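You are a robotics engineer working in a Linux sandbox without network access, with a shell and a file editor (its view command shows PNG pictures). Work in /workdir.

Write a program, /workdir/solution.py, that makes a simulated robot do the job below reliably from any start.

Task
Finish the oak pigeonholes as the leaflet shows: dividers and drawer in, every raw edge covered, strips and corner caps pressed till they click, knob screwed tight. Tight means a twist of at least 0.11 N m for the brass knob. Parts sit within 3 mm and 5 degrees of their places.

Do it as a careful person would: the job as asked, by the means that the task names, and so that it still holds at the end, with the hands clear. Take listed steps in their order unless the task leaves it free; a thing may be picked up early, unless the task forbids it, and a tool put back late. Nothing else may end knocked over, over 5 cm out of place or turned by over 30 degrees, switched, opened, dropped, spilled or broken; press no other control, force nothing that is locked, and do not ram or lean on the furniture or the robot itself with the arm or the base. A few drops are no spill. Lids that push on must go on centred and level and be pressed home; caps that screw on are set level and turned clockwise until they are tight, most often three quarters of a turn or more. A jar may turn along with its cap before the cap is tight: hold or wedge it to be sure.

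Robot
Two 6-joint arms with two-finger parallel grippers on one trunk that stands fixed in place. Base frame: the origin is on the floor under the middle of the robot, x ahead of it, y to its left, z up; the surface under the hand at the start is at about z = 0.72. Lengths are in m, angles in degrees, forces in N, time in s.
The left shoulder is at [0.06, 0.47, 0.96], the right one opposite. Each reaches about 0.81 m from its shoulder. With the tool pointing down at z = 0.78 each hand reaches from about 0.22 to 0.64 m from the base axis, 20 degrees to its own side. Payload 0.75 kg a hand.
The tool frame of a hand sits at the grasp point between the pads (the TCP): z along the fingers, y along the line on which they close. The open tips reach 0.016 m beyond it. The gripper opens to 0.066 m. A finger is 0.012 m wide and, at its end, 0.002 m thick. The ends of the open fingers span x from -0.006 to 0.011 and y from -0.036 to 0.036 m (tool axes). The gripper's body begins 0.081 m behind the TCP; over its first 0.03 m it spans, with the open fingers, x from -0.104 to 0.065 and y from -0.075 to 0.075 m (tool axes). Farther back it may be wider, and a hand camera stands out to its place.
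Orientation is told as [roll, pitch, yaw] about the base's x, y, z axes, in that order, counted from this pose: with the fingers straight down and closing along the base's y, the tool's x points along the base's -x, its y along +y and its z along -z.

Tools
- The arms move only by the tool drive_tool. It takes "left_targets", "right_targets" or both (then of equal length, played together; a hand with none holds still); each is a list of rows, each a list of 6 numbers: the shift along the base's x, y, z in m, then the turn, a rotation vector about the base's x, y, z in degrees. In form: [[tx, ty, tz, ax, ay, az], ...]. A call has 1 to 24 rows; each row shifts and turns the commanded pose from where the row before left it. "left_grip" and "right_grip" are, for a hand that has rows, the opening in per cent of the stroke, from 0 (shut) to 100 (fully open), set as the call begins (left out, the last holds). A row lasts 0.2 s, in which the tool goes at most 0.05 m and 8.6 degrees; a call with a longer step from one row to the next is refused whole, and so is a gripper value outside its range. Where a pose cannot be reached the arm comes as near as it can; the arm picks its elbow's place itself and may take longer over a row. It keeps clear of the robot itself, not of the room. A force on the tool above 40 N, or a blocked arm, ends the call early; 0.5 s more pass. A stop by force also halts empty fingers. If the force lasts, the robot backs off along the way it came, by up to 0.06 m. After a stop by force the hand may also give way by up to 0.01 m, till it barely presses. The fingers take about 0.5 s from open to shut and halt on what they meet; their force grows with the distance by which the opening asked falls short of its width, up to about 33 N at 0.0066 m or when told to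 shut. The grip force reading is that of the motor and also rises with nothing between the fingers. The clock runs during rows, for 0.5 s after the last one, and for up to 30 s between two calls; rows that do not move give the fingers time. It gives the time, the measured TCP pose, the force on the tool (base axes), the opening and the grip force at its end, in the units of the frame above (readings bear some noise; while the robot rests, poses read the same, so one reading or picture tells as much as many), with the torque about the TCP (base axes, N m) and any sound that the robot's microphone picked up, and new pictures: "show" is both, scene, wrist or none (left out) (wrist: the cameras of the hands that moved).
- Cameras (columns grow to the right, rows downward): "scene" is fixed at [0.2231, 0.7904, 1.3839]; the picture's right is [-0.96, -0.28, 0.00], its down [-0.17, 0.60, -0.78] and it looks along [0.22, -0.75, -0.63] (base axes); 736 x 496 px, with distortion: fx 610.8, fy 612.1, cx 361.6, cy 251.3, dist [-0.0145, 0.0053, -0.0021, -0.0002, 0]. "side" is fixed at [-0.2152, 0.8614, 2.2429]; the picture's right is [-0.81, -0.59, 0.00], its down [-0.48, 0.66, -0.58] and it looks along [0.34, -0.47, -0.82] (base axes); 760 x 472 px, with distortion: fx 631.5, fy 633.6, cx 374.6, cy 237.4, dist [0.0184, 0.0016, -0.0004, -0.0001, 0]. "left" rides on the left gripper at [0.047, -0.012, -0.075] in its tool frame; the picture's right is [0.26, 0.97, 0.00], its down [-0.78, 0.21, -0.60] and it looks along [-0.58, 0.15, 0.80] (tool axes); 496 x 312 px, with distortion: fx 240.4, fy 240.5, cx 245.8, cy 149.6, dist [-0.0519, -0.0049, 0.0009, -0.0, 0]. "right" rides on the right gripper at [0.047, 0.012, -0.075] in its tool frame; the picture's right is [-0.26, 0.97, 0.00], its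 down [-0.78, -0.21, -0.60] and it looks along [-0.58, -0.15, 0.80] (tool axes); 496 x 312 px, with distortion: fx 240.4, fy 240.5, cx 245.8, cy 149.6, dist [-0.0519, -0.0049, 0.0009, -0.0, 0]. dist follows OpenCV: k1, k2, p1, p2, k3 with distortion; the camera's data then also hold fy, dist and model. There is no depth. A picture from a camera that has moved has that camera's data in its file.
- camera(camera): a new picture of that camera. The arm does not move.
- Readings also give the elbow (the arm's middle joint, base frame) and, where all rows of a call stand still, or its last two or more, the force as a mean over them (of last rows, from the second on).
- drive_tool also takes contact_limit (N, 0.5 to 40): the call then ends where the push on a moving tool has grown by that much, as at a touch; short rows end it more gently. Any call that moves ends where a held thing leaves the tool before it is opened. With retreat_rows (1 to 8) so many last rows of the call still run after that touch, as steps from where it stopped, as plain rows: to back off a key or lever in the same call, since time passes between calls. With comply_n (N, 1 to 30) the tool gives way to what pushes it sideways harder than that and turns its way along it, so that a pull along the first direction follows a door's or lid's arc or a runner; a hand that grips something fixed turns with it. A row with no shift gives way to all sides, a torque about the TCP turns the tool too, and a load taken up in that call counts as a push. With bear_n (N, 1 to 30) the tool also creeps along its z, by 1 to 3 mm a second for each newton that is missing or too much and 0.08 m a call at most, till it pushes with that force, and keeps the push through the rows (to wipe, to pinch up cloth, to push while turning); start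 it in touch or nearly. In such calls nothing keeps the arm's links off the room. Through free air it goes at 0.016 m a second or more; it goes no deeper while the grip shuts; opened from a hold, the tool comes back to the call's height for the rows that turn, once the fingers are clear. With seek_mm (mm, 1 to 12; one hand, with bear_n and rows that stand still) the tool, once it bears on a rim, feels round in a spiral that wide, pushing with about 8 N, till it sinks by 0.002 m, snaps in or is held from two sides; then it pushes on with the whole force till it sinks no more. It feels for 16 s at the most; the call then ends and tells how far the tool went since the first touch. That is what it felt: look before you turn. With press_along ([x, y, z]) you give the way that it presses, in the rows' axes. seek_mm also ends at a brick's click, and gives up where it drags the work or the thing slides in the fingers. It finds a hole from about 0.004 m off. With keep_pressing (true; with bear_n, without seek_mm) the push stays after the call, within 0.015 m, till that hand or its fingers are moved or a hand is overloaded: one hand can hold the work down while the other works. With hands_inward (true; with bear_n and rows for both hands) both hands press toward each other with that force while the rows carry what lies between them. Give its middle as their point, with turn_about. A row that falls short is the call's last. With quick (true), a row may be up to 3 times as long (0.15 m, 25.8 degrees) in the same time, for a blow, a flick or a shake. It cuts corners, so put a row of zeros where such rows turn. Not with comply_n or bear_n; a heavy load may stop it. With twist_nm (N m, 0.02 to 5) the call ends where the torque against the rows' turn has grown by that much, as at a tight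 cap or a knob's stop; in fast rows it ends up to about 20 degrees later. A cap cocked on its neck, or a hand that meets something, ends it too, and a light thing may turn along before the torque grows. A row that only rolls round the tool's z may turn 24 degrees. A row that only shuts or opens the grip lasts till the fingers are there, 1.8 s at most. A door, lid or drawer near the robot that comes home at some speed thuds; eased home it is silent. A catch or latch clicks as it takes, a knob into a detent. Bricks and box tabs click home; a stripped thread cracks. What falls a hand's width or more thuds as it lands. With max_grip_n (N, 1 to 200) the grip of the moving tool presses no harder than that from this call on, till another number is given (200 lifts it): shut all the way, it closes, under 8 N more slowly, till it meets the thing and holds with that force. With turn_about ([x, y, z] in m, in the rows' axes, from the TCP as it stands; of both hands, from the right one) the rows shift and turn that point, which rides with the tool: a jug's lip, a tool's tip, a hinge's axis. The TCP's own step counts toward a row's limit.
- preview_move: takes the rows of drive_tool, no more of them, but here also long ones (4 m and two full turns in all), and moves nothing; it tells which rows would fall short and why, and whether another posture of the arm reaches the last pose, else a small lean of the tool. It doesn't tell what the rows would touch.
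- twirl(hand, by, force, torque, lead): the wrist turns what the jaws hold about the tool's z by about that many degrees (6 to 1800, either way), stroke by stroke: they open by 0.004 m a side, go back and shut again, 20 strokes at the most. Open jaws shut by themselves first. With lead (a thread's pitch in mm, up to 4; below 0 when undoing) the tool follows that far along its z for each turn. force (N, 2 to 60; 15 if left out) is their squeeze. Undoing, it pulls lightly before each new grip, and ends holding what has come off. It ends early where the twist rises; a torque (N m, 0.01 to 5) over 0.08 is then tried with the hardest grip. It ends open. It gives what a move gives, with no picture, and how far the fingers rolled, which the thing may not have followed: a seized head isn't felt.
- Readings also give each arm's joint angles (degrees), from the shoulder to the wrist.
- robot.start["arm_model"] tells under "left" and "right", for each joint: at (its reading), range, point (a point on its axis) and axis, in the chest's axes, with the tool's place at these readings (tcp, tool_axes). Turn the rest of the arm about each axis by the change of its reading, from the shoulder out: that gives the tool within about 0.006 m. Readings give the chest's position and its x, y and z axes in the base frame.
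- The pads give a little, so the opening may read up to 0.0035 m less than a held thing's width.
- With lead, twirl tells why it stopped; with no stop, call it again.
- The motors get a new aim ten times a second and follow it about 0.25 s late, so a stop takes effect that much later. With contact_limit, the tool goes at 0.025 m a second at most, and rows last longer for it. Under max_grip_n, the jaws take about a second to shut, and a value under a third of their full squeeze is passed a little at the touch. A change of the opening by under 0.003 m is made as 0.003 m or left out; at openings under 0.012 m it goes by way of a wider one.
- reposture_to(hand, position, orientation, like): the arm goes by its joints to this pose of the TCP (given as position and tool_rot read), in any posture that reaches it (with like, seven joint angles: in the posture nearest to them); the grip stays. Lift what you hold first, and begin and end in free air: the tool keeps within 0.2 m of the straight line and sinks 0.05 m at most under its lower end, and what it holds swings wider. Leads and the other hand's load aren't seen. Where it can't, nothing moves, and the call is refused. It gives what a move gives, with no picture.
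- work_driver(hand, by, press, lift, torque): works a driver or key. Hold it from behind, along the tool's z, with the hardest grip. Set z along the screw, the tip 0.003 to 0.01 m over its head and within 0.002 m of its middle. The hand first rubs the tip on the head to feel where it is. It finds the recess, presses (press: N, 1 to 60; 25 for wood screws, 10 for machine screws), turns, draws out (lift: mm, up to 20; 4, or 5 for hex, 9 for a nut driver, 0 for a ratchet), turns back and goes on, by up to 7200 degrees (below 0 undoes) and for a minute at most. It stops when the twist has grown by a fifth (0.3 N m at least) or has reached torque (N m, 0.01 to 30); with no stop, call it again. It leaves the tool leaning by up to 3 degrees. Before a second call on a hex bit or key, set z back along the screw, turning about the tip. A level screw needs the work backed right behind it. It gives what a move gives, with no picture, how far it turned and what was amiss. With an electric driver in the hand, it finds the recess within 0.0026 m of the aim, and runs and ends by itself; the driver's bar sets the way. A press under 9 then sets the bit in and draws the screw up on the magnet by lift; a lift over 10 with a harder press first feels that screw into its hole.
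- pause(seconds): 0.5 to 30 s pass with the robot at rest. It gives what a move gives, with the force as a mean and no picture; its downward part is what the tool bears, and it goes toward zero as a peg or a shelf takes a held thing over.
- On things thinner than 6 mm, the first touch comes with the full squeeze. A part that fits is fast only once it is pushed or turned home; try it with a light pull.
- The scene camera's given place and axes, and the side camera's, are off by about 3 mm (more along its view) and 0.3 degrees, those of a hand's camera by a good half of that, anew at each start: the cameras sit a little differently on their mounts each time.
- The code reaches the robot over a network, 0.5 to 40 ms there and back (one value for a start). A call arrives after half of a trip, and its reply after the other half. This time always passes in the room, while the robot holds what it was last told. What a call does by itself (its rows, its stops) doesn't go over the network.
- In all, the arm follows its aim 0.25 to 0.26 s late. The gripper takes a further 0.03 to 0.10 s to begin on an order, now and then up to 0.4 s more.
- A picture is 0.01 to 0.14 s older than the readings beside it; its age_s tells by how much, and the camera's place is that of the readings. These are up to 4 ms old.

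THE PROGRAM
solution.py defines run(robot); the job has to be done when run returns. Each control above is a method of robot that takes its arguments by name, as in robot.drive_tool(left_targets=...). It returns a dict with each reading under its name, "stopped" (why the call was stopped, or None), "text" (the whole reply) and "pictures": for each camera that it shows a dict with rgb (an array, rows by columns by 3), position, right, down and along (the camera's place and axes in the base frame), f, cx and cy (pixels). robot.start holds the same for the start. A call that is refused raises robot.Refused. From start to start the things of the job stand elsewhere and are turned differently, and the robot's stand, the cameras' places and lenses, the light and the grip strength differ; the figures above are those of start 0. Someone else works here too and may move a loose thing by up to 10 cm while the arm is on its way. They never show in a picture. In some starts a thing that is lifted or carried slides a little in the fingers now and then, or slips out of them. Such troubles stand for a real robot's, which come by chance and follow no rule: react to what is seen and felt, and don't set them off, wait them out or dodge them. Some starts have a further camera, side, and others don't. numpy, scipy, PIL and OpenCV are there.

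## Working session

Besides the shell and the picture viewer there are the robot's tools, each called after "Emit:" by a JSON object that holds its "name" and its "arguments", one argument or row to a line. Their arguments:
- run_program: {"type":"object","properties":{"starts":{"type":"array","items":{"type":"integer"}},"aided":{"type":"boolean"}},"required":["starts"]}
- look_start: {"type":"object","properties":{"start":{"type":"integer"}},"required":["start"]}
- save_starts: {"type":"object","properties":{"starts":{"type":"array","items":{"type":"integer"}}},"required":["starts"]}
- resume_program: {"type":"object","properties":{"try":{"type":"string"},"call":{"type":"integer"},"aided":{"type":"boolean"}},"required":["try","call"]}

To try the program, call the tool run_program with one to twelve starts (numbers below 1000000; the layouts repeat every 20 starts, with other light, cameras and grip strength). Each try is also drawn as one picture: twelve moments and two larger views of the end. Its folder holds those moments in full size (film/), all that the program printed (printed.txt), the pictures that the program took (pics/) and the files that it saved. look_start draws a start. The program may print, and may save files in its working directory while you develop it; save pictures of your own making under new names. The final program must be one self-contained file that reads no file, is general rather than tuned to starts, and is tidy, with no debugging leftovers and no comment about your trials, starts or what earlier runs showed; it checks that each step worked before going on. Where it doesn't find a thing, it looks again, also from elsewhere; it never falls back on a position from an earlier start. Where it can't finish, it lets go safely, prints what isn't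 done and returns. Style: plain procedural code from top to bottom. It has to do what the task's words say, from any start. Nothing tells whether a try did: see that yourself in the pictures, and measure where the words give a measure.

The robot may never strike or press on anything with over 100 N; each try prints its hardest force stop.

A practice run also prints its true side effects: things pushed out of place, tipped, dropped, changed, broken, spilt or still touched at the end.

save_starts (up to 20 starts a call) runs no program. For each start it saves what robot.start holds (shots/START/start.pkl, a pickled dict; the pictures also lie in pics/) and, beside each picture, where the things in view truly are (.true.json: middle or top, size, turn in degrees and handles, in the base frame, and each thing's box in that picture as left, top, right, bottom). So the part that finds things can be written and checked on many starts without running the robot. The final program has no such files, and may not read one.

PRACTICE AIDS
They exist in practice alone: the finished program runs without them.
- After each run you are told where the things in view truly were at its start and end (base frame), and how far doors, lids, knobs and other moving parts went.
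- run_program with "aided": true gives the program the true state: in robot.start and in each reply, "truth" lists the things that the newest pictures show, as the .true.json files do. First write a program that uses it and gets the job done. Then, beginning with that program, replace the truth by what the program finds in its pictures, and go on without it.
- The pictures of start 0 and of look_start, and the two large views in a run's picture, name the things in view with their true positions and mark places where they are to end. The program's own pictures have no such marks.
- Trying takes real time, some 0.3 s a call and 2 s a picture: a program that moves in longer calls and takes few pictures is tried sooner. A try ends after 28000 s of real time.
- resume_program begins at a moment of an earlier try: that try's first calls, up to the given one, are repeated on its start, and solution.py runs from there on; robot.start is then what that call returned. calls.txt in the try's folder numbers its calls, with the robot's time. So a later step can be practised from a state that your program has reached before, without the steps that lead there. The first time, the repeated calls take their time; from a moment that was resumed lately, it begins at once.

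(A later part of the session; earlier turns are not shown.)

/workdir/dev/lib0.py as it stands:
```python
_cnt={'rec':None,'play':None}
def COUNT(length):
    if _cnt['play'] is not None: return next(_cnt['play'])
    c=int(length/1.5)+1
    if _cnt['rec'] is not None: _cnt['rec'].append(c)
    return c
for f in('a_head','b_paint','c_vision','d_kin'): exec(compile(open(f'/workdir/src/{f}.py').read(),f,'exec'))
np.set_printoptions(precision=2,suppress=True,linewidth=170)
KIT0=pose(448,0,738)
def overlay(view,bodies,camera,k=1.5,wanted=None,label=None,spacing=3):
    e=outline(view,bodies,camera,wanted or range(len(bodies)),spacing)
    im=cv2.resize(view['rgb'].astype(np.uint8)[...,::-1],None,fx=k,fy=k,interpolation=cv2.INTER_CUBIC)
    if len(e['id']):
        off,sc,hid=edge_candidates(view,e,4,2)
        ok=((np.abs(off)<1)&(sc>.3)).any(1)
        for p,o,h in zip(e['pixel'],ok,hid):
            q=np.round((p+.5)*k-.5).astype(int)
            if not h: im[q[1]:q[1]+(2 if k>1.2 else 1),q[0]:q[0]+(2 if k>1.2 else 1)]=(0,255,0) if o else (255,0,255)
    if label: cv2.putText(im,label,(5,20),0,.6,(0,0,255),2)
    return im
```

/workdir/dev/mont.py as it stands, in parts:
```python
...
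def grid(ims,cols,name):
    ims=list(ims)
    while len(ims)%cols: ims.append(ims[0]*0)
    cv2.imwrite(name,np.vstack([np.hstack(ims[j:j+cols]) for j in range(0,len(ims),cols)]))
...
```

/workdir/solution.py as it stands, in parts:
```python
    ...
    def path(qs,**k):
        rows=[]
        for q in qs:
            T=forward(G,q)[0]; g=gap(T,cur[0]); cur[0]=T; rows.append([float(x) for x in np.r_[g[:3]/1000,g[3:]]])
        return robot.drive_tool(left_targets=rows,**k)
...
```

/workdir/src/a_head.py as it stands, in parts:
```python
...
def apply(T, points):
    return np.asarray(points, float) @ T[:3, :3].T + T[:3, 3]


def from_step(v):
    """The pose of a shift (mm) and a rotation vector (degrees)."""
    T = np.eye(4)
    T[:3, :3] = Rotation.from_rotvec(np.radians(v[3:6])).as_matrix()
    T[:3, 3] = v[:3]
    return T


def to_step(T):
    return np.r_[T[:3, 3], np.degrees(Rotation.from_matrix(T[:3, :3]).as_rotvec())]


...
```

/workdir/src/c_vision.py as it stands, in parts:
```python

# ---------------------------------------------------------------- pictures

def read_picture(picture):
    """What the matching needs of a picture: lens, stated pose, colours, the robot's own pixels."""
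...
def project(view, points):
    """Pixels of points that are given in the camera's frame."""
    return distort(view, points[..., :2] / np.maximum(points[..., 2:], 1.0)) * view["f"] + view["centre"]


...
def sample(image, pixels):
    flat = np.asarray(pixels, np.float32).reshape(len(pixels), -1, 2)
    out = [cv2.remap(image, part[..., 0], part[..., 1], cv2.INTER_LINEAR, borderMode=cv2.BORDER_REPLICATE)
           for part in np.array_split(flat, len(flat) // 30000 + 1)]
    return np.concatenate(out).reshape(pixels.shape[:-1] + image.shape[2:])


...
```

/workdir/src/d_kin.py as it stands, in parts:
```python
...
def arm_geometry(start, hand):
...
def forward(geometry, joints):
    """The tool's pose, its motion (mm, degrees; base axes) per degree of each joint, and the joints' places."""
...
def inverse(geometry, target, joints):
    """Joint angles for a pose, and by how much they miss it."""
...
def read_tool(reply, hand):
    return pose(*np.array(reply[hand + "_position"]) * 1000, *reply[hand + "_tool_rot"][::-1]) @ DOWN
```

View /workdir/tmp/m.png

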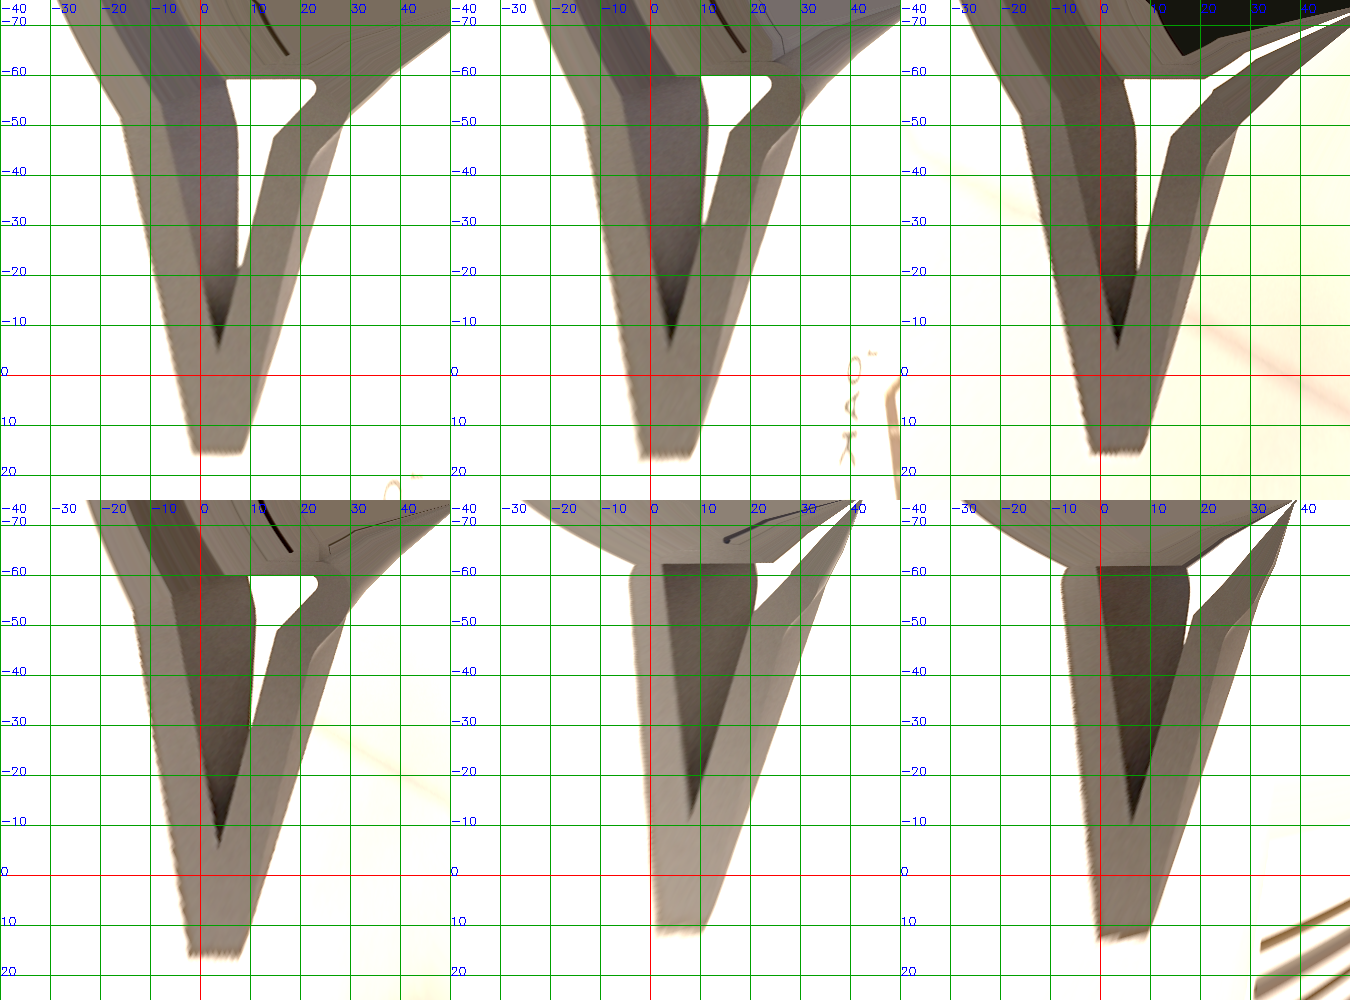

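```bash
cd /workdir; cat > tmp/a.py <<'E'
import sys; sys.path.insert(0,'dev')
from lib0 import *; import pickle; from mont import grid
from scipy.optimize import least_squares
L=pickle.load(open('runs/004_start3/log.pkl','rb'))
data=[]
X={}
for k in range(20):
    s=pickle.load(open(f'shots/{k}/start.pkl','rb'))
    for h in('left','right'):
        v=read_picture(s['pictures'][h]); X[k,h]=inv(read_tool(s,h))@v['stated']
        data.append(((k,h),v,s[h+'_grip_width']*500))
for i in list(range(2,8))+list(range(12,18)):
    r=L[i];h=r['hand'];data.append(((3,h),read_picture(r['pictures'][h]),r[h+'_grip_width']*500))
keys=list(X)
for h in('left','right'): print(np.mean([to_step(X[k]) for k in keys if k[1]==h],0),np.std([to_step(X[k]) for k in keys if k[1]==h],0))
NOM={h:from_step(np.mean([to_step(X[k]) for k in keys if k[1]==h],0)) for h in('left','right')}
# lines: far inner A, near outer C, near inner B : x,y at z=12 and z=-35 ; tip: z,y
g=np.array([-5.5,0,-16,2, 6,3,18,14, 6,0,18,2, 16,.3])
def pts(g,key,w):
    out=[];cy=NOM[key[1]][1,3]
    for s in(-1,1):
        t=np.linspace(0,1,14)[:,None]
        def line(a,sg): return (np.r_[a[0],s*(a[1]+w),12]*(1-t)+np.r_[a[2],s*(a[3]+w),-35]*t,np.r_[a[2]-a[0],s*(a[3]-a[1]),-47],sg)
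        inner=(w+1-s*cy)
        if inner>4: out.append(line(g[0:4],s))
        elif inner<-1.5: out.append(line(g[8:12],s))
        a=line(g[4:8],-s); out.append((a[0][:9],a[1],a[2]))
        if inner>12: out.append((np.c_[np.linspace(-2.5,2.5,3),np.full(3,s*(g[13]+w)),np.full(3,g[12])],np.array([1,0,0.]),-s))
    return np.concatenate([o[0] for o in out]),np.concatenate([np.tile(o[1]/np.linalg.norm(o[1]),(len(o[0]),1))*o[2] for o in out])
m=np.zeros((len(keys),6))
for reach in(14,12,8,6,4,3):
    obs=[]
    for key,v,w in data:
        P,d=pts(g,key,w); Ti=inv(NOM[key[1]]@from_step(m[keys.index(key)]))
        u=project(v,apply(Ti,P)); t=project(v,apply(Ti,P+d))-u; t/=np.linalg.norm(t,axis=1)[:,None]; n=t[:,::-1]*[1,-1]
        st=np.arange(-reach,reach+.1,.5); c=sample(cv2.GaussianBlur(v['rgb'][...,0],(0,0),.8),u[:,None]+st[:,None]*n[:,None])
        if reach==14 and key==(3,'left') and w>32: print(np.round(c[:,-1]-c[:,0]))
        gr=np.abs(c[:,2:]-c[:,:-2]); lo=np.minimum(ndimage.shift(c,(0,4),mode='nearest',order=0),ndimage.shift(c,(0,-4),mode='nearest',order=0))[:,1:-1]
        j=np.argmax((gr*(lo<62))[:,1:-1],1)+1; a=np.arange(len(j)); l,mm,r=gr[a,j-1],gr[a,j],gr[a,j+1]
        o=st[1:-1][j]+.25*np.clip((l-r)/np.minimum(l+r-2*mm,-1e-6),-1,1)
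        obs.append((u+o[:,None]*n,n,(mm>9)*1.,(g.copy())))
    def res(x):
        gg=x[:14];mm=x[14:].reshape(-1,6);out=[]
        for (key,v,w),(u,n,ok,_) in zip(data,obs):
            P,d=pts(gg,key,w); out.append(((project(v,apply(inv(NOM[key[1]]@from_step(mm[keys.index(key)])),P))-u)*n).sum(1)*ok)
        return np.r_[np.concatenate(out),(mm*[.3,.3,.3,3,3,3]).ravel()]
    x=np.r_[g,m.ravel()]
    for it in range(3):
        r0=res(x); J=np.zeros((len(r0),len(x)))
        for i in range(14): xx=x.copy();xx[i]+=.01;J[:,i]=(res(xx)-r0)/.01
        own=np.r_[np.concatenate([np.full(len(o[0]),keys.index(d[0])) for o,d in zip(obs,data)]),np.repeat(np.arange(len(keys)),6)]
        for i in range(6): xx=x.copy();xx[14+i::6]+=.01;J[np.arange(len(r0)),14+own*6+i]=(res(xx)-r0)/.01
        wt=1/(1+(r0/(reach/8))**2); wt[-m.size:]=1
        x-=np.linalg.solve((J.T*wt)@J+1e-3*np.eye(len(x)),J.T@(wt*r0))
    g=x[:14];m=x[14:].reshape(-1,6); print(reach,np.median(np.abs(r0[r0!=0])),g)
print(m.std(0),m.mean(0)); print(m[keys.index((3,'left'))],m[keys.index((3,'right'))])
ims=[]
for key,v,w in [data[i] for i in(0,1,43,44,45,50)]:
    im=cv2.resize(v['rgb'].astype(np.uint8)[...,::-1],None,fx=1,fy=1)
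    for p in project(v,apply(inv(NOM[key[1]]@from_step(m[keys.index(key)])),pts(g,key,w)[0])): cv2.circle(im,tuple(np.round(p).astype(int)),1,(0,255,0))
    ims.append(im)
grid(ims,3,'tmp/m.png')
E
python3 tmp/a.py
```

```text
[ 47.25 -12.27 -76.09 -31.15 -23.98  72.45] [0.5  0.55 0.2  0.05 0.05 0.06]
[ 47.15  12.5  -75.41 -25.67 -33.36 100.81] [0.18 0.15 0.13 0.04 0.04 0.05]
[ -20.  -52.  -45.  -71.  -72.  -82. -113. -104. -106. -107. -107.  -98.  -93.  -72. -123. -162. -168. -173. -174. -176. -177. -180. -180.  -77.  -72.  -68.  -11.  -11.
  -58. -108. -143. -110. -115. -117.  -91.  -91. -144. -101. -131. -171. -163. -103. -108. -110. -116. -119. -123. -125. -132.   -8.   -6.  -22.]
[-163. -164. -194. -212. -211. -209. -208. -205. -206. -203. -205. -202. -201. -196. -152. -153. -155. -157. -160. -160. -161. -164. -163. -159. -158. -158. -175. -175.
 -176. -177. -178. -179. -182. -182. -182. -184. -184. -187. -188. -188. -165. -167. -166. -167. -168. -168. -169. -170. -171. -171. -170. -168.]
14 0.2329537644744042 [ -3.75   0.68 -19.26   4.73   8.6    4.71  18.87  20.91  11.44   1.21   6.13   2.82  16.58   0.23]
12 0.159152200387038 [ -3.22   0.44 -19.4    4.8    8.92   3.72  18.5   23.43   9.48   0.07 -15.48   3.41  16.47   0.21]
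8 0.14466674748621475 [ -2.84   0.29 -19.38   4.78   9.     3.33  18.39  23.85 -14.7    0.09 -21.83   4.96  16.     0.1 ]
6 0.13708152281078878 [ -2.82   0.29 -19.37   4.78   8.95   3.48  18.49  23.54 -10.64   0.56 -20.56   5.03  15.85   0.08]
4 0.12678737271064655 [ -2.74   0.26 -19.42   4.79   8.98   3.47  18.5   23.56  -9.97   0.56 -20.14   5.04  15.77   0.04]
3 0.1264995188762675 [ -2.64   0.22 -19.39   4.78   9.03   3.45  18.52  23.6   -6.95   0.43 -21.71   5.12  15.76   0.  ]
[1.13 1.05 1.66 0.06 0.06 0.09] [ 0.11 -0.02 -0.01 -0.    0.03  0.  ]
[-1.55 -0.35  0.26  0.12  0.04  0.04] [ 0.35  1.7   2.23 -0.22 -0.05 -0.08]
```

View /workdir/tmp/m.png

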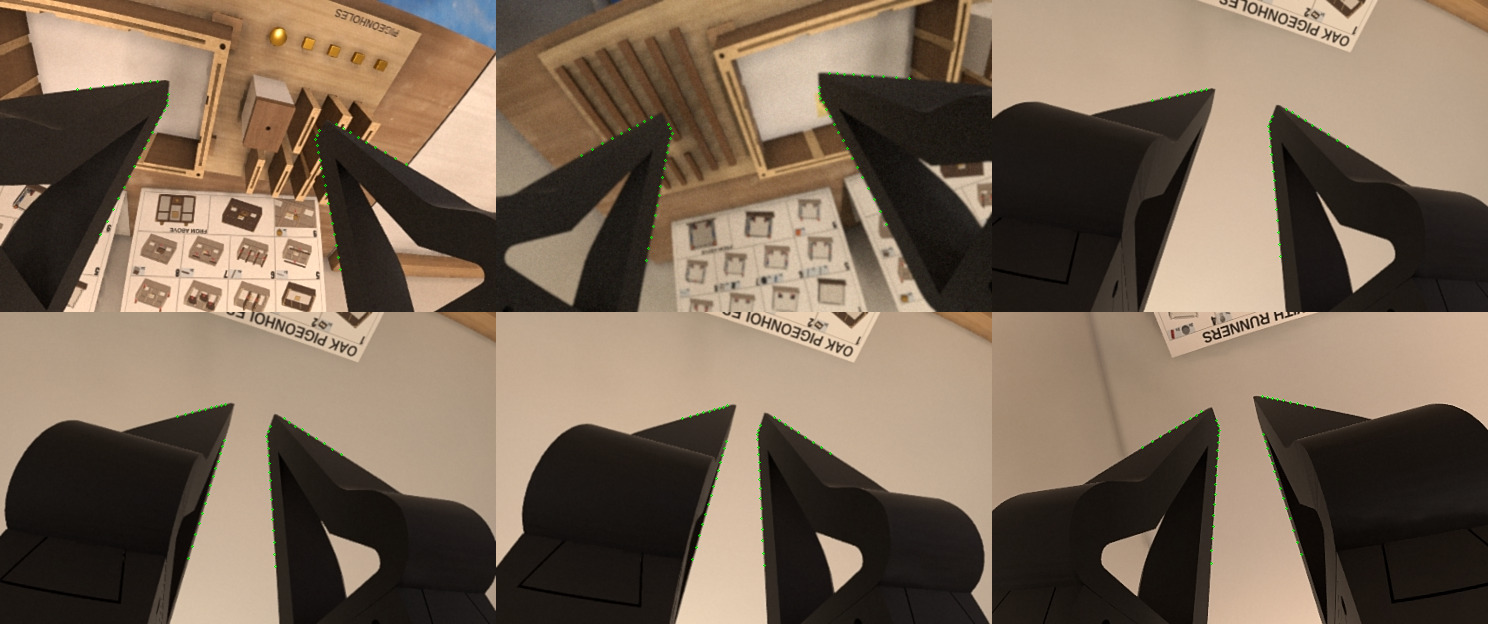

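```bash
cd /workdir
cat > tmp/a.py <<'E'
import sys; sys.path.insert(0,'dev')
from lib0 import *; import pickle
from scipy.optimize import least_squares
for run,h in(('003_start3','right'),('003_start3','left')):
    L=pickle.load(open(f'runs/{run}/log.pkl','rb'))
    G=arm_geometry(L[0],h); data=[]; Cp=None; sg=np.zeros(6)
    for i,r in enumerate(L):
        if i and r['hand']!=h: continue
        q,_=inverse(G,read_tool(r,h),np.array(r[h+'_joint angles'])[JOINTS])
        C=np.eye(4);C[:3,3]=r['cmd'][h][0]*1000;C[:3,:3]=r['cmd'][h][1]
        if Cp is not None:
            g=gap(C,Cp); qs=[]
            for t in np.linspace(0,1,9):
                T=from_step(g*t);T[:3,:3]=T[:3,:3]@Cp[:3,:3];T[:3,3]+=Cp[:3,3]; qs.append(inverse(G,T,q)[0])
            for d in np.diff(qs,axis=0): sg=np.clip(sg+d/[.25,.8,.5,.3,.4,.3],-1,1)
            if i!=43: data.append((q,C,sg.copy()))
        Cp=C
    def res(x):
        out=[]
        for q,C,sg in data:
            T,J,pts=forward(G,q); tau=np.zeros(6)
            for k,m,c in((2,.8,(pts[1]+pts[2])/2),(4,.7,(pts[2]+pts[4])/2),(6,1.0,apply(T,[x[18],x[19],x[20]]))):
                tau[:k]+=(np.cross(c-pts[:k],[0,0,9.81e-3*m])*J[3:,:k].T).sum(1)
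            Cb=C.copy();Cb[:3,3]+=x[:3];Cb[:3,:3]=Cb[:3,:3]@from_step(np.r_[0,0,0,x[3:6]])[:3,:3]
            out.append(gap(Cb,forward(G,q+x[6:12]*tau+x[12:18]*sg)[0])*[1,1,1,4,4,4])
        return np.r_[np.concatenate(out),x[:18]*.01,(x[18:]-[-15,0,-120])*.01]
    s=least_squares(res,np.r_[np.zeros(18),-15,0,-120],loss='soft_l1'); e=s.fun[:-21].reshape(-1,6)/[1,1,1,4,4,4]
    print(h,e.std(0)); print(s.x[:18].reshape(3,6),s.x[18:],L[0][h+'_tool_rot'])
E
python3 tmp/a.py
```

```text
right [0.72 0.69 0.95 0.13 0.16 0.16]
[[ 1.76  2.82 10.68 -1.1  -1.18 -0.24]
 [ 0.    0.15  0.15  0.77  0.29  1.43]
 [ 0.14  0.76  0.42 -0.    0.07  0.32]] [ -7.73  11.87 -51.51] [-0.9, 0.9, 0.3]
left [0.65 0.85 1.17 0.13 0.14 0.13]
[[-0.77 -0.25  6.74  0.77 -0.93 -0.07]
 [ 0.    0.16  0.1  -0.16  0.46 -0.55]
 [ 0.22  0.66  0.41  0.04  0.13  0.23]] [ -28.74   20.5  -150.31] [0.8, 0.9, -0.1]
```

```bash
cd /workdir; ls; wc -l src/* dev/*; ls runs
```

```text
dev
pics
runs
shots
solution.py
src
start0
tmp
     57 src/a_head.py
     52 src/b_paint.py
    221 src/c_vision.py
     56 src/d_kin.py
      0 dev/__pycache__
     34 dev/ba.py
     25 dev/base.py
     45 dev/kitp.py
     20 dev/lib0.py
     12 dev/mont.py
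    522 total
002_start0
003_start3
004_start3
005_start3wc: dev/__pycache__: Is a directory
```

```bash
cd /workdir; cat src/a_head.py src/b_paint.py src/c_vision.py src/d_kin.py
```

```text
"""Assembles the oak pigeonholes with two arms, guided by the hand cameras.

Lengths are in mm and poses are 4 x 4 matrices.  The kit frame lies on the
packing board under the middle of the carcass: x toward the carcass's TOP,
z up.  Each picture is matched against a drawing of the kit, which tells where
the camera and the part in the fingers really are.
"""
import cv2
import numpy as np
from scipy import ndimage
from scipy.spatial.transform import Rotation


# ---------------------------------------------------------------- poses

def pose(x=0.0, y=0.0, z=0.0, yaw=0.0, pitch=0.0, roll=0.0):
    T = np.eye(4)
    T[:3, :3] = Rotation.from_euler("ZYX", [yaw, pitch, roll], degrees=True).as_matrix()
    T[:3, 3] = x, y, z
    return T


def inv(T):
    out = np.eye(4)
    out[:3, :3] = T[:3, :3].T
    out[:3, 3] = -T[:3, :3].T @ T[:3, 3]
    return out


def apply(T, points):
    return np.asarray(points, float) @ T[:3, :3].T + T[:3, 3]


def from_step(v):
    """The pose of a shift (mm) and a rotation vector (degrees)."""
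    T = np.eye(4)
    T[:3, :3] = Rotation.from_rotvec(np.radians(v[3:6])).as_matrix()
    T[:3, 3] = v[:3]
    return T


def to_step(T):
    return np.r_[T[:3, 3], np.degrees(Rotation.from_matrix(T[:3, :3]).as_rotvec())]


def step_map(T):
    """Turns a small step in the frame T into the same step in T's parent frame."""
    R = T[:3, :3]
    A = np.zeros((6, 6))
    A[:3, :3] = A[3:, 3:] = R
    A[:3, 3:] = np.radians(np.cross(T[:3, 3], R.T).T)
    return A


def spread(*sigmas):
    return np.diag(np.square(np.array(sigmas, float)))


# ---------------------------------------------------------------- paints and shapes

(NOTHING, ROBOT, TABLE, BOARD, BOARD_SIDE, BRACKET, REST, OAK, RAW, RAW_SIDE, SLOT, HOLE, WHITE, LABEL,
 STRIP, STRIP_SIDE, BRASS, BRASS_SIDE, FRONT, GREY, INSIDE) = range(21)
COLOURS = np.array([(140, 110, 85), (30, 28, 26), (135, 95, 62), (160, 120, 75), (120, 85, 50), (150, 108, 70),
                    (45, 28, 15), (65, 42, 25), (205, 155, 98), (125, 88, 50), (70, 48, 25), (30, 20, 12),
                    (190, 165, 145), (205, 165, 85), (125, 80, 50), (70, 42, 22), (170, 110, 20), (120, 75, 10),
                    (150, 105, 72), (140, 120, 105), (70, 62, 55)], float)
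COLOUR_AXES = np.array([(0.33, 0.34, 0.33), (2.0, -2.0, 0.0), (0.5, 0.5, -1.0)])
MIN_CONTRAST = 0.3
EDGE_WORTH = 0.5
PIXEL_SHIFT = 0.0


def block(a, b, paints, cuts=(), radius=0.0):
    """A box between two corners, with the paints of its x, y and z faces and the boxes cut out of it."""
    cuts = [(np.minimum(p, q), np.maximum(p, q), np.array(inner)) for p, q, inner in cuts]
    return np.minimum(a, b), np.maximum(a, b), np.array(paints), cuts, radius


def make_shape(blocks, discs=()):
    """A rigid shape of blocks and level discs, with points along all its edges."""
    boxes = {}
    for lo, hi, _, cuts, radius in blocks:
        boxes[tuple(lo), tuple(hi)] = radius
        boxes.update({(tuple(p), tuple(q)): 0.0 for p, q, _ in cuts})
    lines = []
    for corners, radius in boxes.items():
        corners = np.array(corners, float)
        for axis in range(3):
            u, v = (axis + 1) % 3, (axis + 2) % 3
            length = corners[1, axis] - corners[0, axis]
            if not 2 * radius + 1 < length < 2000:
                continue
            count = COUNT(length)
            for i, j in ((0, 0), (0, 1), (1, 0), (1, 1)):
                points = np.zeros((count, 3))
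                points[:, u], points[:, v] = corners[i, u], corners[j, v]
                points[:, axis] = corners[0, axis] + radius + (np.arange(count) + 0.5) / count * (length - 2 * radius)
                faces = [np.eye(3)[u] * (2 * i - 1), np.eye(3)[v] * (2 * j - 1)]
                lines.append((points, np.tile(np.eye(3)[axis] * length / count, (count, 1)),
                              np.tile(faces, (count, 1, 1)), np.full(count, radius)))
    for centre, radius, _ in discs:
        angle = np.arange(24) * np.pi / 12
        out = np.c_[np.cos(angle), np.sin(angle), 0 * angle]
        lines.append((centre + radius * out, np.cross([0, 0, 1], out) * radius * np.pi / 12,
                      np.stack([out, out], 1), 0 * angle))
    points, steps, faces, radii = (np.concatenate(column) for column in zip(*lines))
    return {"blocks": blocks, "discs": [(np.array(c, float), r, p) for c, r, p in discs], "points": points,
            "steps": steps, "faces": faces, "radii": radii, "lottery": np.arange(len(points)) * 0.618034 % 1}


# ---------------------------------------------------------------- pictures

def read_picture(picture):
    """What the matching needs of a picture: lens, stated pose, colours, the robot's own pixels."""
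    rgb = np.asarray(picture["rgb"], np.float32)
    soft = cv2.GaussianBlur(rgb, (0, 0), 1.3)
    red, green, blue = soft[..., 0], soft[..., 1], soft[..., 2]
    robot = ((red < 75) & (red - blue < 0.30 * red + 2.5)).astype(np.uint8)
    robot = cv2.morphologyEx(robot, cv2.MORPH_OPEN, np.ones((5, 5), np.uint8))
    stated = np.eye(4)
    stated[:3, :3] = Rotation.from_matrix(np.array([picture[k] for k in ("right", "down", "along")]).T).as_matrix()
    stated[:3, 3] = np.array(picture["position"]) * 1000
    return {"rgb": rgb, "stated": stated, "size": np.array(rgb.shape[1::-1]),
            "robot": cv2.dilate(robot, np.ones((3, 3), np.uint8)).astype(np.float32),
            "f": np.array([picture["f"], picture.get("fy", picture["f"])]),
            "centre": np.array([picture["cx"], picture["cy"]]) + PIXEL_SHIFT,
            "dist": np.array(picture.get("dist", np.zeros(5)), float)}


def distort(view, xy):
    k1, k2, p1, p2, k3 = view["dist"]
    x, y = xy[..., 0], xy[..., 1]
    r2 = np.minimum(x * x + y * y, 3.0)
    gain = 1 + r2 * (k1 + r2 * (k2 + r2 * k3))
    return np.stack([x * gain + 2 * p1 * x * y + p2 * (r2 + 2 * x * x),
                     y * gain + 2 * p2 * x * y + p1 * (r2 + 2 * y * y)], -1)


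def project(view, points):
    """Pixels of points that are given in the camera's frame."""
    return distort(view, points[..., :2] / np.maximum(points[..., 2:], 1.0)) * view["f"] + view["centre"]


def rays_of(view, pixels):
    wanted = (pixels - view["centre"]) / view["f"]
    xy = wanted.copy()
    for _ in range(7):
        xy += wanted - distort(view, xy)
    return np.concatenate([xy, np.ones_like(xy[..., :1])], -1)


def sample(image, pixels):
    flat = np.asarray(pixels, np.float32).reshape(len(pixels), -1, 2)
    out = [cv2.remap(image, part[..., 0], part[..., 1], cv2.INTER_LINEAR, borderMode=cv2.BORDER_REPLICATE)
           for part in np.array_split(flat, len(flat) // 30000 + 1)]
    return np.concatenate(out).reshape(pixels.shape[:-1] + image.shape[2:])


def in_frame(view, pixels, margin):
    return np.all((pixels > margin) & (pixels < view["size"] - 1 - margin), -1)


# ---------------------------------------------------------------- drawing the kit

def slabs(origin, inverse, lo, hi):
    a, b = (lo - origin) * inverse, (hi - origin) * inverse
    return np.minimum(a, b), np.maximum(a, b)


def cast(bodies, camera, rays):
    """Depth and paint that each ray of the camera meets first, and the index of that body."""
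    depth = np.full(len(rays), 1e9)
    paint = np.full(len(rays), NOTHING)
    owner = np.full(len(rays), -1)
    for index, (shape, T) in enumerate(bodies):
        local = inv(T) @ camera
        origin, way = local[:3, 3], rays @ local[:3, :3].T
        inverse = 1 / np.where(np.abs(way) < 1e-9, 1e-9, way)
        for lo, hi, paints, cuts, _ in shape["blocks"]:
            near, far = slabs(origin, inverse, lo, hi)
            enter, leave = near.max(1), far.min(1)
            hit = np.flatnonzero((enter < leave) & (enter > 0) & (enter < depth))
            if not len(hit):
                continue
            enter, leave, met = enter[hit], leave[hit], paints[near[hit].argmax(1)]
            for cut_lo, cut_hi, cut_paints in cuts:
                near, far = slabs(origin, inverse[hit], cut_lo, cut_hi)
                inside = (near.max(1) < enter + 1e-4) & (far.min(1) > enter)
                enter = np.where(inside, far.min(1), enter)
                met = np.where(inside, cut_paints[far.argmin(1)], met)
            good = (enter < leave - 1e-4) & (enter < depth[hit])
            depth[hit[good]], paint[hit[good]], owner[hit[good]] = enter[good], met[good], index
        for centre, radius, disc_paint in shape["discs"]:
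            at = (centre[2] - origin[2]) * inverse[:, 2]
            off = origin[:2] + at[:, None] * way[:, :2] - centre[:2]
            good = (at > 0) & (at < depth + 0.3) & (np.hypot(*off.T) < radius)
            depth[good], paint[good], owner[good] = at[good], disc_paint, index
    return depth, paint, owner


def outline(view, bodies, camera, wanted, spacing):
    """Points along the visible edges of the wanted bodies, with the change of colour across each."""
    found = []
    for index in wanted:
        shape, T = bodies[index]
        to_camera = inv(camera) @ T
        points = apply(to_camera, shape["points"])
        pixels = project(view, points)
        along = project(view, points + shape["steps"] @ to_camera[:3, :3].T) - pixels
        length = np.hypot(*along.T) + 1e-9
        chosen = shape["lottery"] < length / spacing
        ids = np.flatnonzero(chosen & (points[:, 2] > 15) & in_frame(view, pixels, 2))
        along = along[ids] / length[ids, None]
        found.append((np.full(len(ids), index), ids, points[ids], pixels[ids], along[:, ::-1] * [1, -1],
                      apply(to_camera, shape["points"][ids] - rounding(shape, ids, inv(to_camera)[:3, 3]))))
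    body, ids, sharp, pixels, normal, points = (np.concatenate(column) for column in zip(*found))
    probes = pixels + np.array([-0.35, 0.35, -1.6, 1.6])[:, None, None] * normal
    depth, paint, owner = (a.reshape(4, -1) for a in cast(bodies, camera, rays_of(view, probes.reshape(-1, 2))))
    slack = 1.0 + 0.012 * sharp[:, 2]
    own = (owner[:2] == body) & (np.abs(depth[:2] - sharp[:, 2]) < slack)
    seen = own.any(0) & (depth[:2].min(0) > sharp[:, 2] - 2 * slack) & (paint[0] != paint[1])
    seen &= (paint[2] == paint[0]) & (paint[3] == paint[1]) & (paint[:2] != ROBOT).all(0)
    edges = {"body": body, "id": ids, "point": points, "normal": normal, "before": paint[0], "after": paint[1],
             "pixel": project(view, points)}
    return {key: value[seen] for key, value in edges.items()}


def rounding(shape, ids, eye):
    """How far the visible line of a rounded edge lies inside the sharp corner."""
    a, b = shape["faces"][ids, 0], shape["faces"][ids, 1]
    to_eye = eye - shape["points"][ids]
    ea, eb = np.sum(to_eye * a, 1, keepdims=True), np.sum(to_eye * b, 1, keepdims=True)
    way = np.where(ea * eb < 0, np.abs(eb) * a + np.abs(ea) * b, a + b)
    way /= np.linalg.norm(way, axis=1, keepdims=True) + 1e-9
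    return shape["radii"][ids, None] * (a + b - way)


# ---------------------------------------------------------------- matching edges

def edge_profiles(view, edges, reach):
    """How well each step across each edge fits the colours that should meet there (0 to 1)."""
    steps = np.arange(-reach - 1.5, reach + 1.6, 0.5)
    normal = edges["normal"][:, None]
    line = edges["pixel"][:, None] + steps[:, None] * normal
    tangent = normal[..., ::-1] * [1, -1]
    colour = sum(sample(view["rgb"], line + k * tangent) for k in (-1.5, -0.5, 0.5, 1.5)) / 4
    colour = ndimage.gaussian_filter1d(colour, 1.0, axis=1)
    before, after = colour[:, :-6], colour[:, 6:]
    change = (np.log(after + 12) - np.log(before + 12)) @ COLOUR_AXES.T
    expected = (np.log(COLOURS[edges["after"]] + 12) - np.log(COLOURS[edges["before"]] + 12)) @ COLOUR_AXES.T
    size = np.linalg.norm(expected, axis=1)[:, None] + 1e-9
    along = np.einsum("nsk,nk->ns", change, expected) / size
    agreement = np.clip(along / (np.linalg.norm(change, axis=2) + 1e-6), 0, 1)
    fit = np.tanh(np.maximum(along, 0) / (0.45 * size + 0.1)) * agreement ** 2
    slope = np.linalg.norm(colour[:, 4:-2] - colour[:, 2:-4], axis=2)
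    blind = (sample(view["robot"], line) > 0) | ~in_frame(view, line, 1)
    blind = ndimage.maximum_filter1d(blind, 7, axis=1)[:, 3:-3]
    return steps[3:-3], np.where(blind, 0, fit), slope, blind


def edge_candidates(view, edges, reach, count):
    """The best few places across each edge: offsets in pixels, their fit, and whether the edge is hidden."""
    steps, fit, slope, blind = edge_profiles(view, edges, reach)
    left, mid, right = slope[:, :-2], slope[:, 1:-1], slope[:, 2:]
    score = np.where((mid > left) & (mid >= right), fit[:, 1:-1], 0)
    offset = steps[1:-1] + 0.25 * np.clip((left - right) / np.minimum(left + right - 2 * mid, -1e-6), -1, 1)
    best = np.argsort(-score, 1)[:, :count]
    return np.take_along_axis(offset, best, 1), np.take_along_axis(score, best, 1), blind[:, len(steps) // 2]


def edge_jacobian(view, edges, frame):
    """Pixels that each edge moves across itself per step of a frame (given in the camera's) that carries it."""
    points = edges["point"]
    pull = np.stack([np.sum((project(view, points + 0.01 * axis) - edges["pixel"]) * edges["normal"], 1) / 0.01
                     for axis in np.eye(3)], 1) @ frame[:3, :3]
    return np.c_[pull, np.radians(np.cross(apply(inv(frame), points), pull))]


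def solve_edges(jacobian, offsets, scores, mean, prior, search):
    """The step that lays most edges on candidates, and the information gained."""
    values, vectors = np.linalg.eigh(prior)
    root = vectors * np.sqrt(np.maximum(values, 0))
    J, offsets = jacobian @ root, offsets - (jacobian @ mean)[:, None]
    sway = np.sqrt(np.mean(np.sum(J * J, 1)))
    starts = np.linalg.lstsq(root, -mean, rcond=1e-6)[0][None]
    widths = [1.2, 0.8, 0.6, 0.6]
    if search:
        starts = np.r_[starts, np.random.default_rng(0).normal(size=(search, len(mean)))]
        widths = list(np.geomspace(max(0.3 * sway, 1.5), 0.8, 9)) + [0.6]
    for width in widths:
        miss = offsets - (starts @ J.T)[..., None]
        near = scores * np.exp(-0.5 * (miss / width) ** 2)
        merit = EDGE_WORTH * near.max(2).sum(1) - 0.5 * np.sum(starts ** 2, 1)
        keep = np.argsort(-merit)[:max(12, len(starts) // 4)]
        share = near[keep] / (near[keep].sum(2, keepdims=True) + 0.25) * scores * EDGE_WORTH / width ** 2
        weight = share.sum(2)
        H = (J.T * weight[:, None]) @ J + np.eye(len(mean))
        starts = np.linalg.solve(H, ((share * offsets).sum(2) @ J)[..., None])[..., 0]
    return mean + root @ starts[0], (jacobian.T * weight[0]) @ jacobian


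def match(view, bodies, camera, wanted, frame, prior, carried):
    """Corrects a frame (given in the kit's) so that the wanted bodies' edges fit the picture.

    The frame carries the camera or the wanted bodies.  Gives the step in that
    frame, the information on it, the share of edges that fit and their number.
    """
    total, info, share, count = np.eye(4), np.zeros((6, 6)), 0.0, 0
    rounds = [(True, 8.0), (True, 6.0), (False, 4.0), (False, 4.0)]
    for number, (search, spacing) in enumerate(rounds):
        motion = frame @ total @ inv(frame)
        eye = motion @ camera if carried == "camera" else camera
        placed = [(shape, motion @ T if carried == "bodies" and i in wanted else T)
                  for i, (shape, T) in enumerate(bodies)]
        edges = outline(view, placed, eye, wanted, spacing)
        contrast = np.log((COLOURS[edges["after"]] + 12) / (COLOURS[edges["before"]] + 12)) @ COLOUR_AXES.T
        edges = {key: value[np.linalg.norm(contrast, axis=1) > MIN_CONTRAST] for key, value in edges.items()}
        if len(edges["id"]) < 6:
            return np.zeros(6), np.zeros((6, 6)), 0.0, 0
        jacobian = edge_jacobian(view, edges, inv(eye) @ frame @ total) * (-1 if carried == "camera" else 1)
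        sway = np.sqrt(np.mean(np.sum(jacobian @ prior * jacobian, 1)))
        reach = np.ceil(np.clip(3 * sway, 4, [60, 10, 4, 4][number]))
        offsets, scores, hidden = edge_candidates(view, edges, reach, int(2 + reach // 12))
        tries = int(np.clip(8 * sway ** 1.5, 20, 600) if number == 0 else 20) if search else 0
        step, info = solve_edges(jacobian, offsets, scores, -to_step(total), prior, tries)
        total = total @ from_step(step)
        fits = ((np.abs(offsets - (jacobian @ step)[:, None]) < 1.0) & (scores > 0.3)).any(1)
        count, share = fits.sum(), fits.sum() / max(np.sum(~hidden | fits), 1)
    return to_step(total), info, share, count


# ---------------------------------------------------------------- the arms' joints

JOINTS = [0, 1, 3, 4, 5, 6]
DOWN = np.diag([-1.0, 1.0, -1.0, 1.0])


def arm_geometry(start, hand):
    model = start["arm_model"][hand]
    chest = np.array(start["chest position"])
    tool = np.eye(4)
    tool[:3, :3] = Rotation.from_matrix(np.array(model["tool_axes"]).T).as_matrix()
    tool[:3, 3] = (model["tcp"] + chest) * 1000
    axes = np.array(model["axis"])[JOINTS]
    return {"at": np.array(model["at"])[JOINTS], "range": np.array(model["range"])[JOINTS], "tool": tool,
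            "points": (np.array(model["point"])[JOINTS] + chest) * 1000,
            "axes": axes / np.linalg.norm(axes, axis=1, keepdims=True)}


def forward(geometry, joints):
    """The tool's pose, its motion (mm, degrees; base axes) per degree of each joint, and the joints' places."""
    turns = Rotation.from_rotvec(geometry["axes"] * np.radians(joints - geometry["at"])[:, None]).as_matrix()
    T, axes, points = np.eye(4), [], []
    for turn, axis, point in zip(turns, geometry["axes"], geometry["points"]):
        axes.append(T[:3, :3] @ axis)
        points.append(apply(T, point))
        link = np.eye(4)
        link[:3, :3], link[:3, 3] = turn, point - turn @ point
        T = T @ link
    T, axes, points = T @ geometry["tool"], np.array(axes), np.array(points)
    return T, np.r_[np.radians(np.cross(axes, T[:3, 3] - points)).T, axes.T], points


def gap(target, T):
    """The shift and turn, in the parent's axes, from the pose T to the target."""
    turn = Rotation.from_matrix(target[:3, :3] @ T[:3, :3].T).as_rotvec()
    return np.r_[target[:3, 3] - T[:3, 3], np.degrees(turn)]


def inverse(geometry, target, joints):
    """Joint angles for a pose, and by how much they miss it."""
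    joints = np.array(joints, float)
    for _ in range(60):
        T, J, _ = forward(geometry, joints)
        miss = gap(target, T)
        if np.abs(miss).max() < 1e-3:
            break
        step = np.linalg.solve(J.T @ J + 1e-4 * np.eye(6), J.T @ miss)
        joints += step / max(1.0, np.abs(step).max() / 12)
        joints[2] = max(joints[2], 14.0)
    return joints, np.abs(miss).max()


def read_tool(reply, hand):
    return pose(*np.array(reply[hand + "_position"]) * 1000, *reply[hand + "_tool_rot"][::-1]) @ DOWN
```

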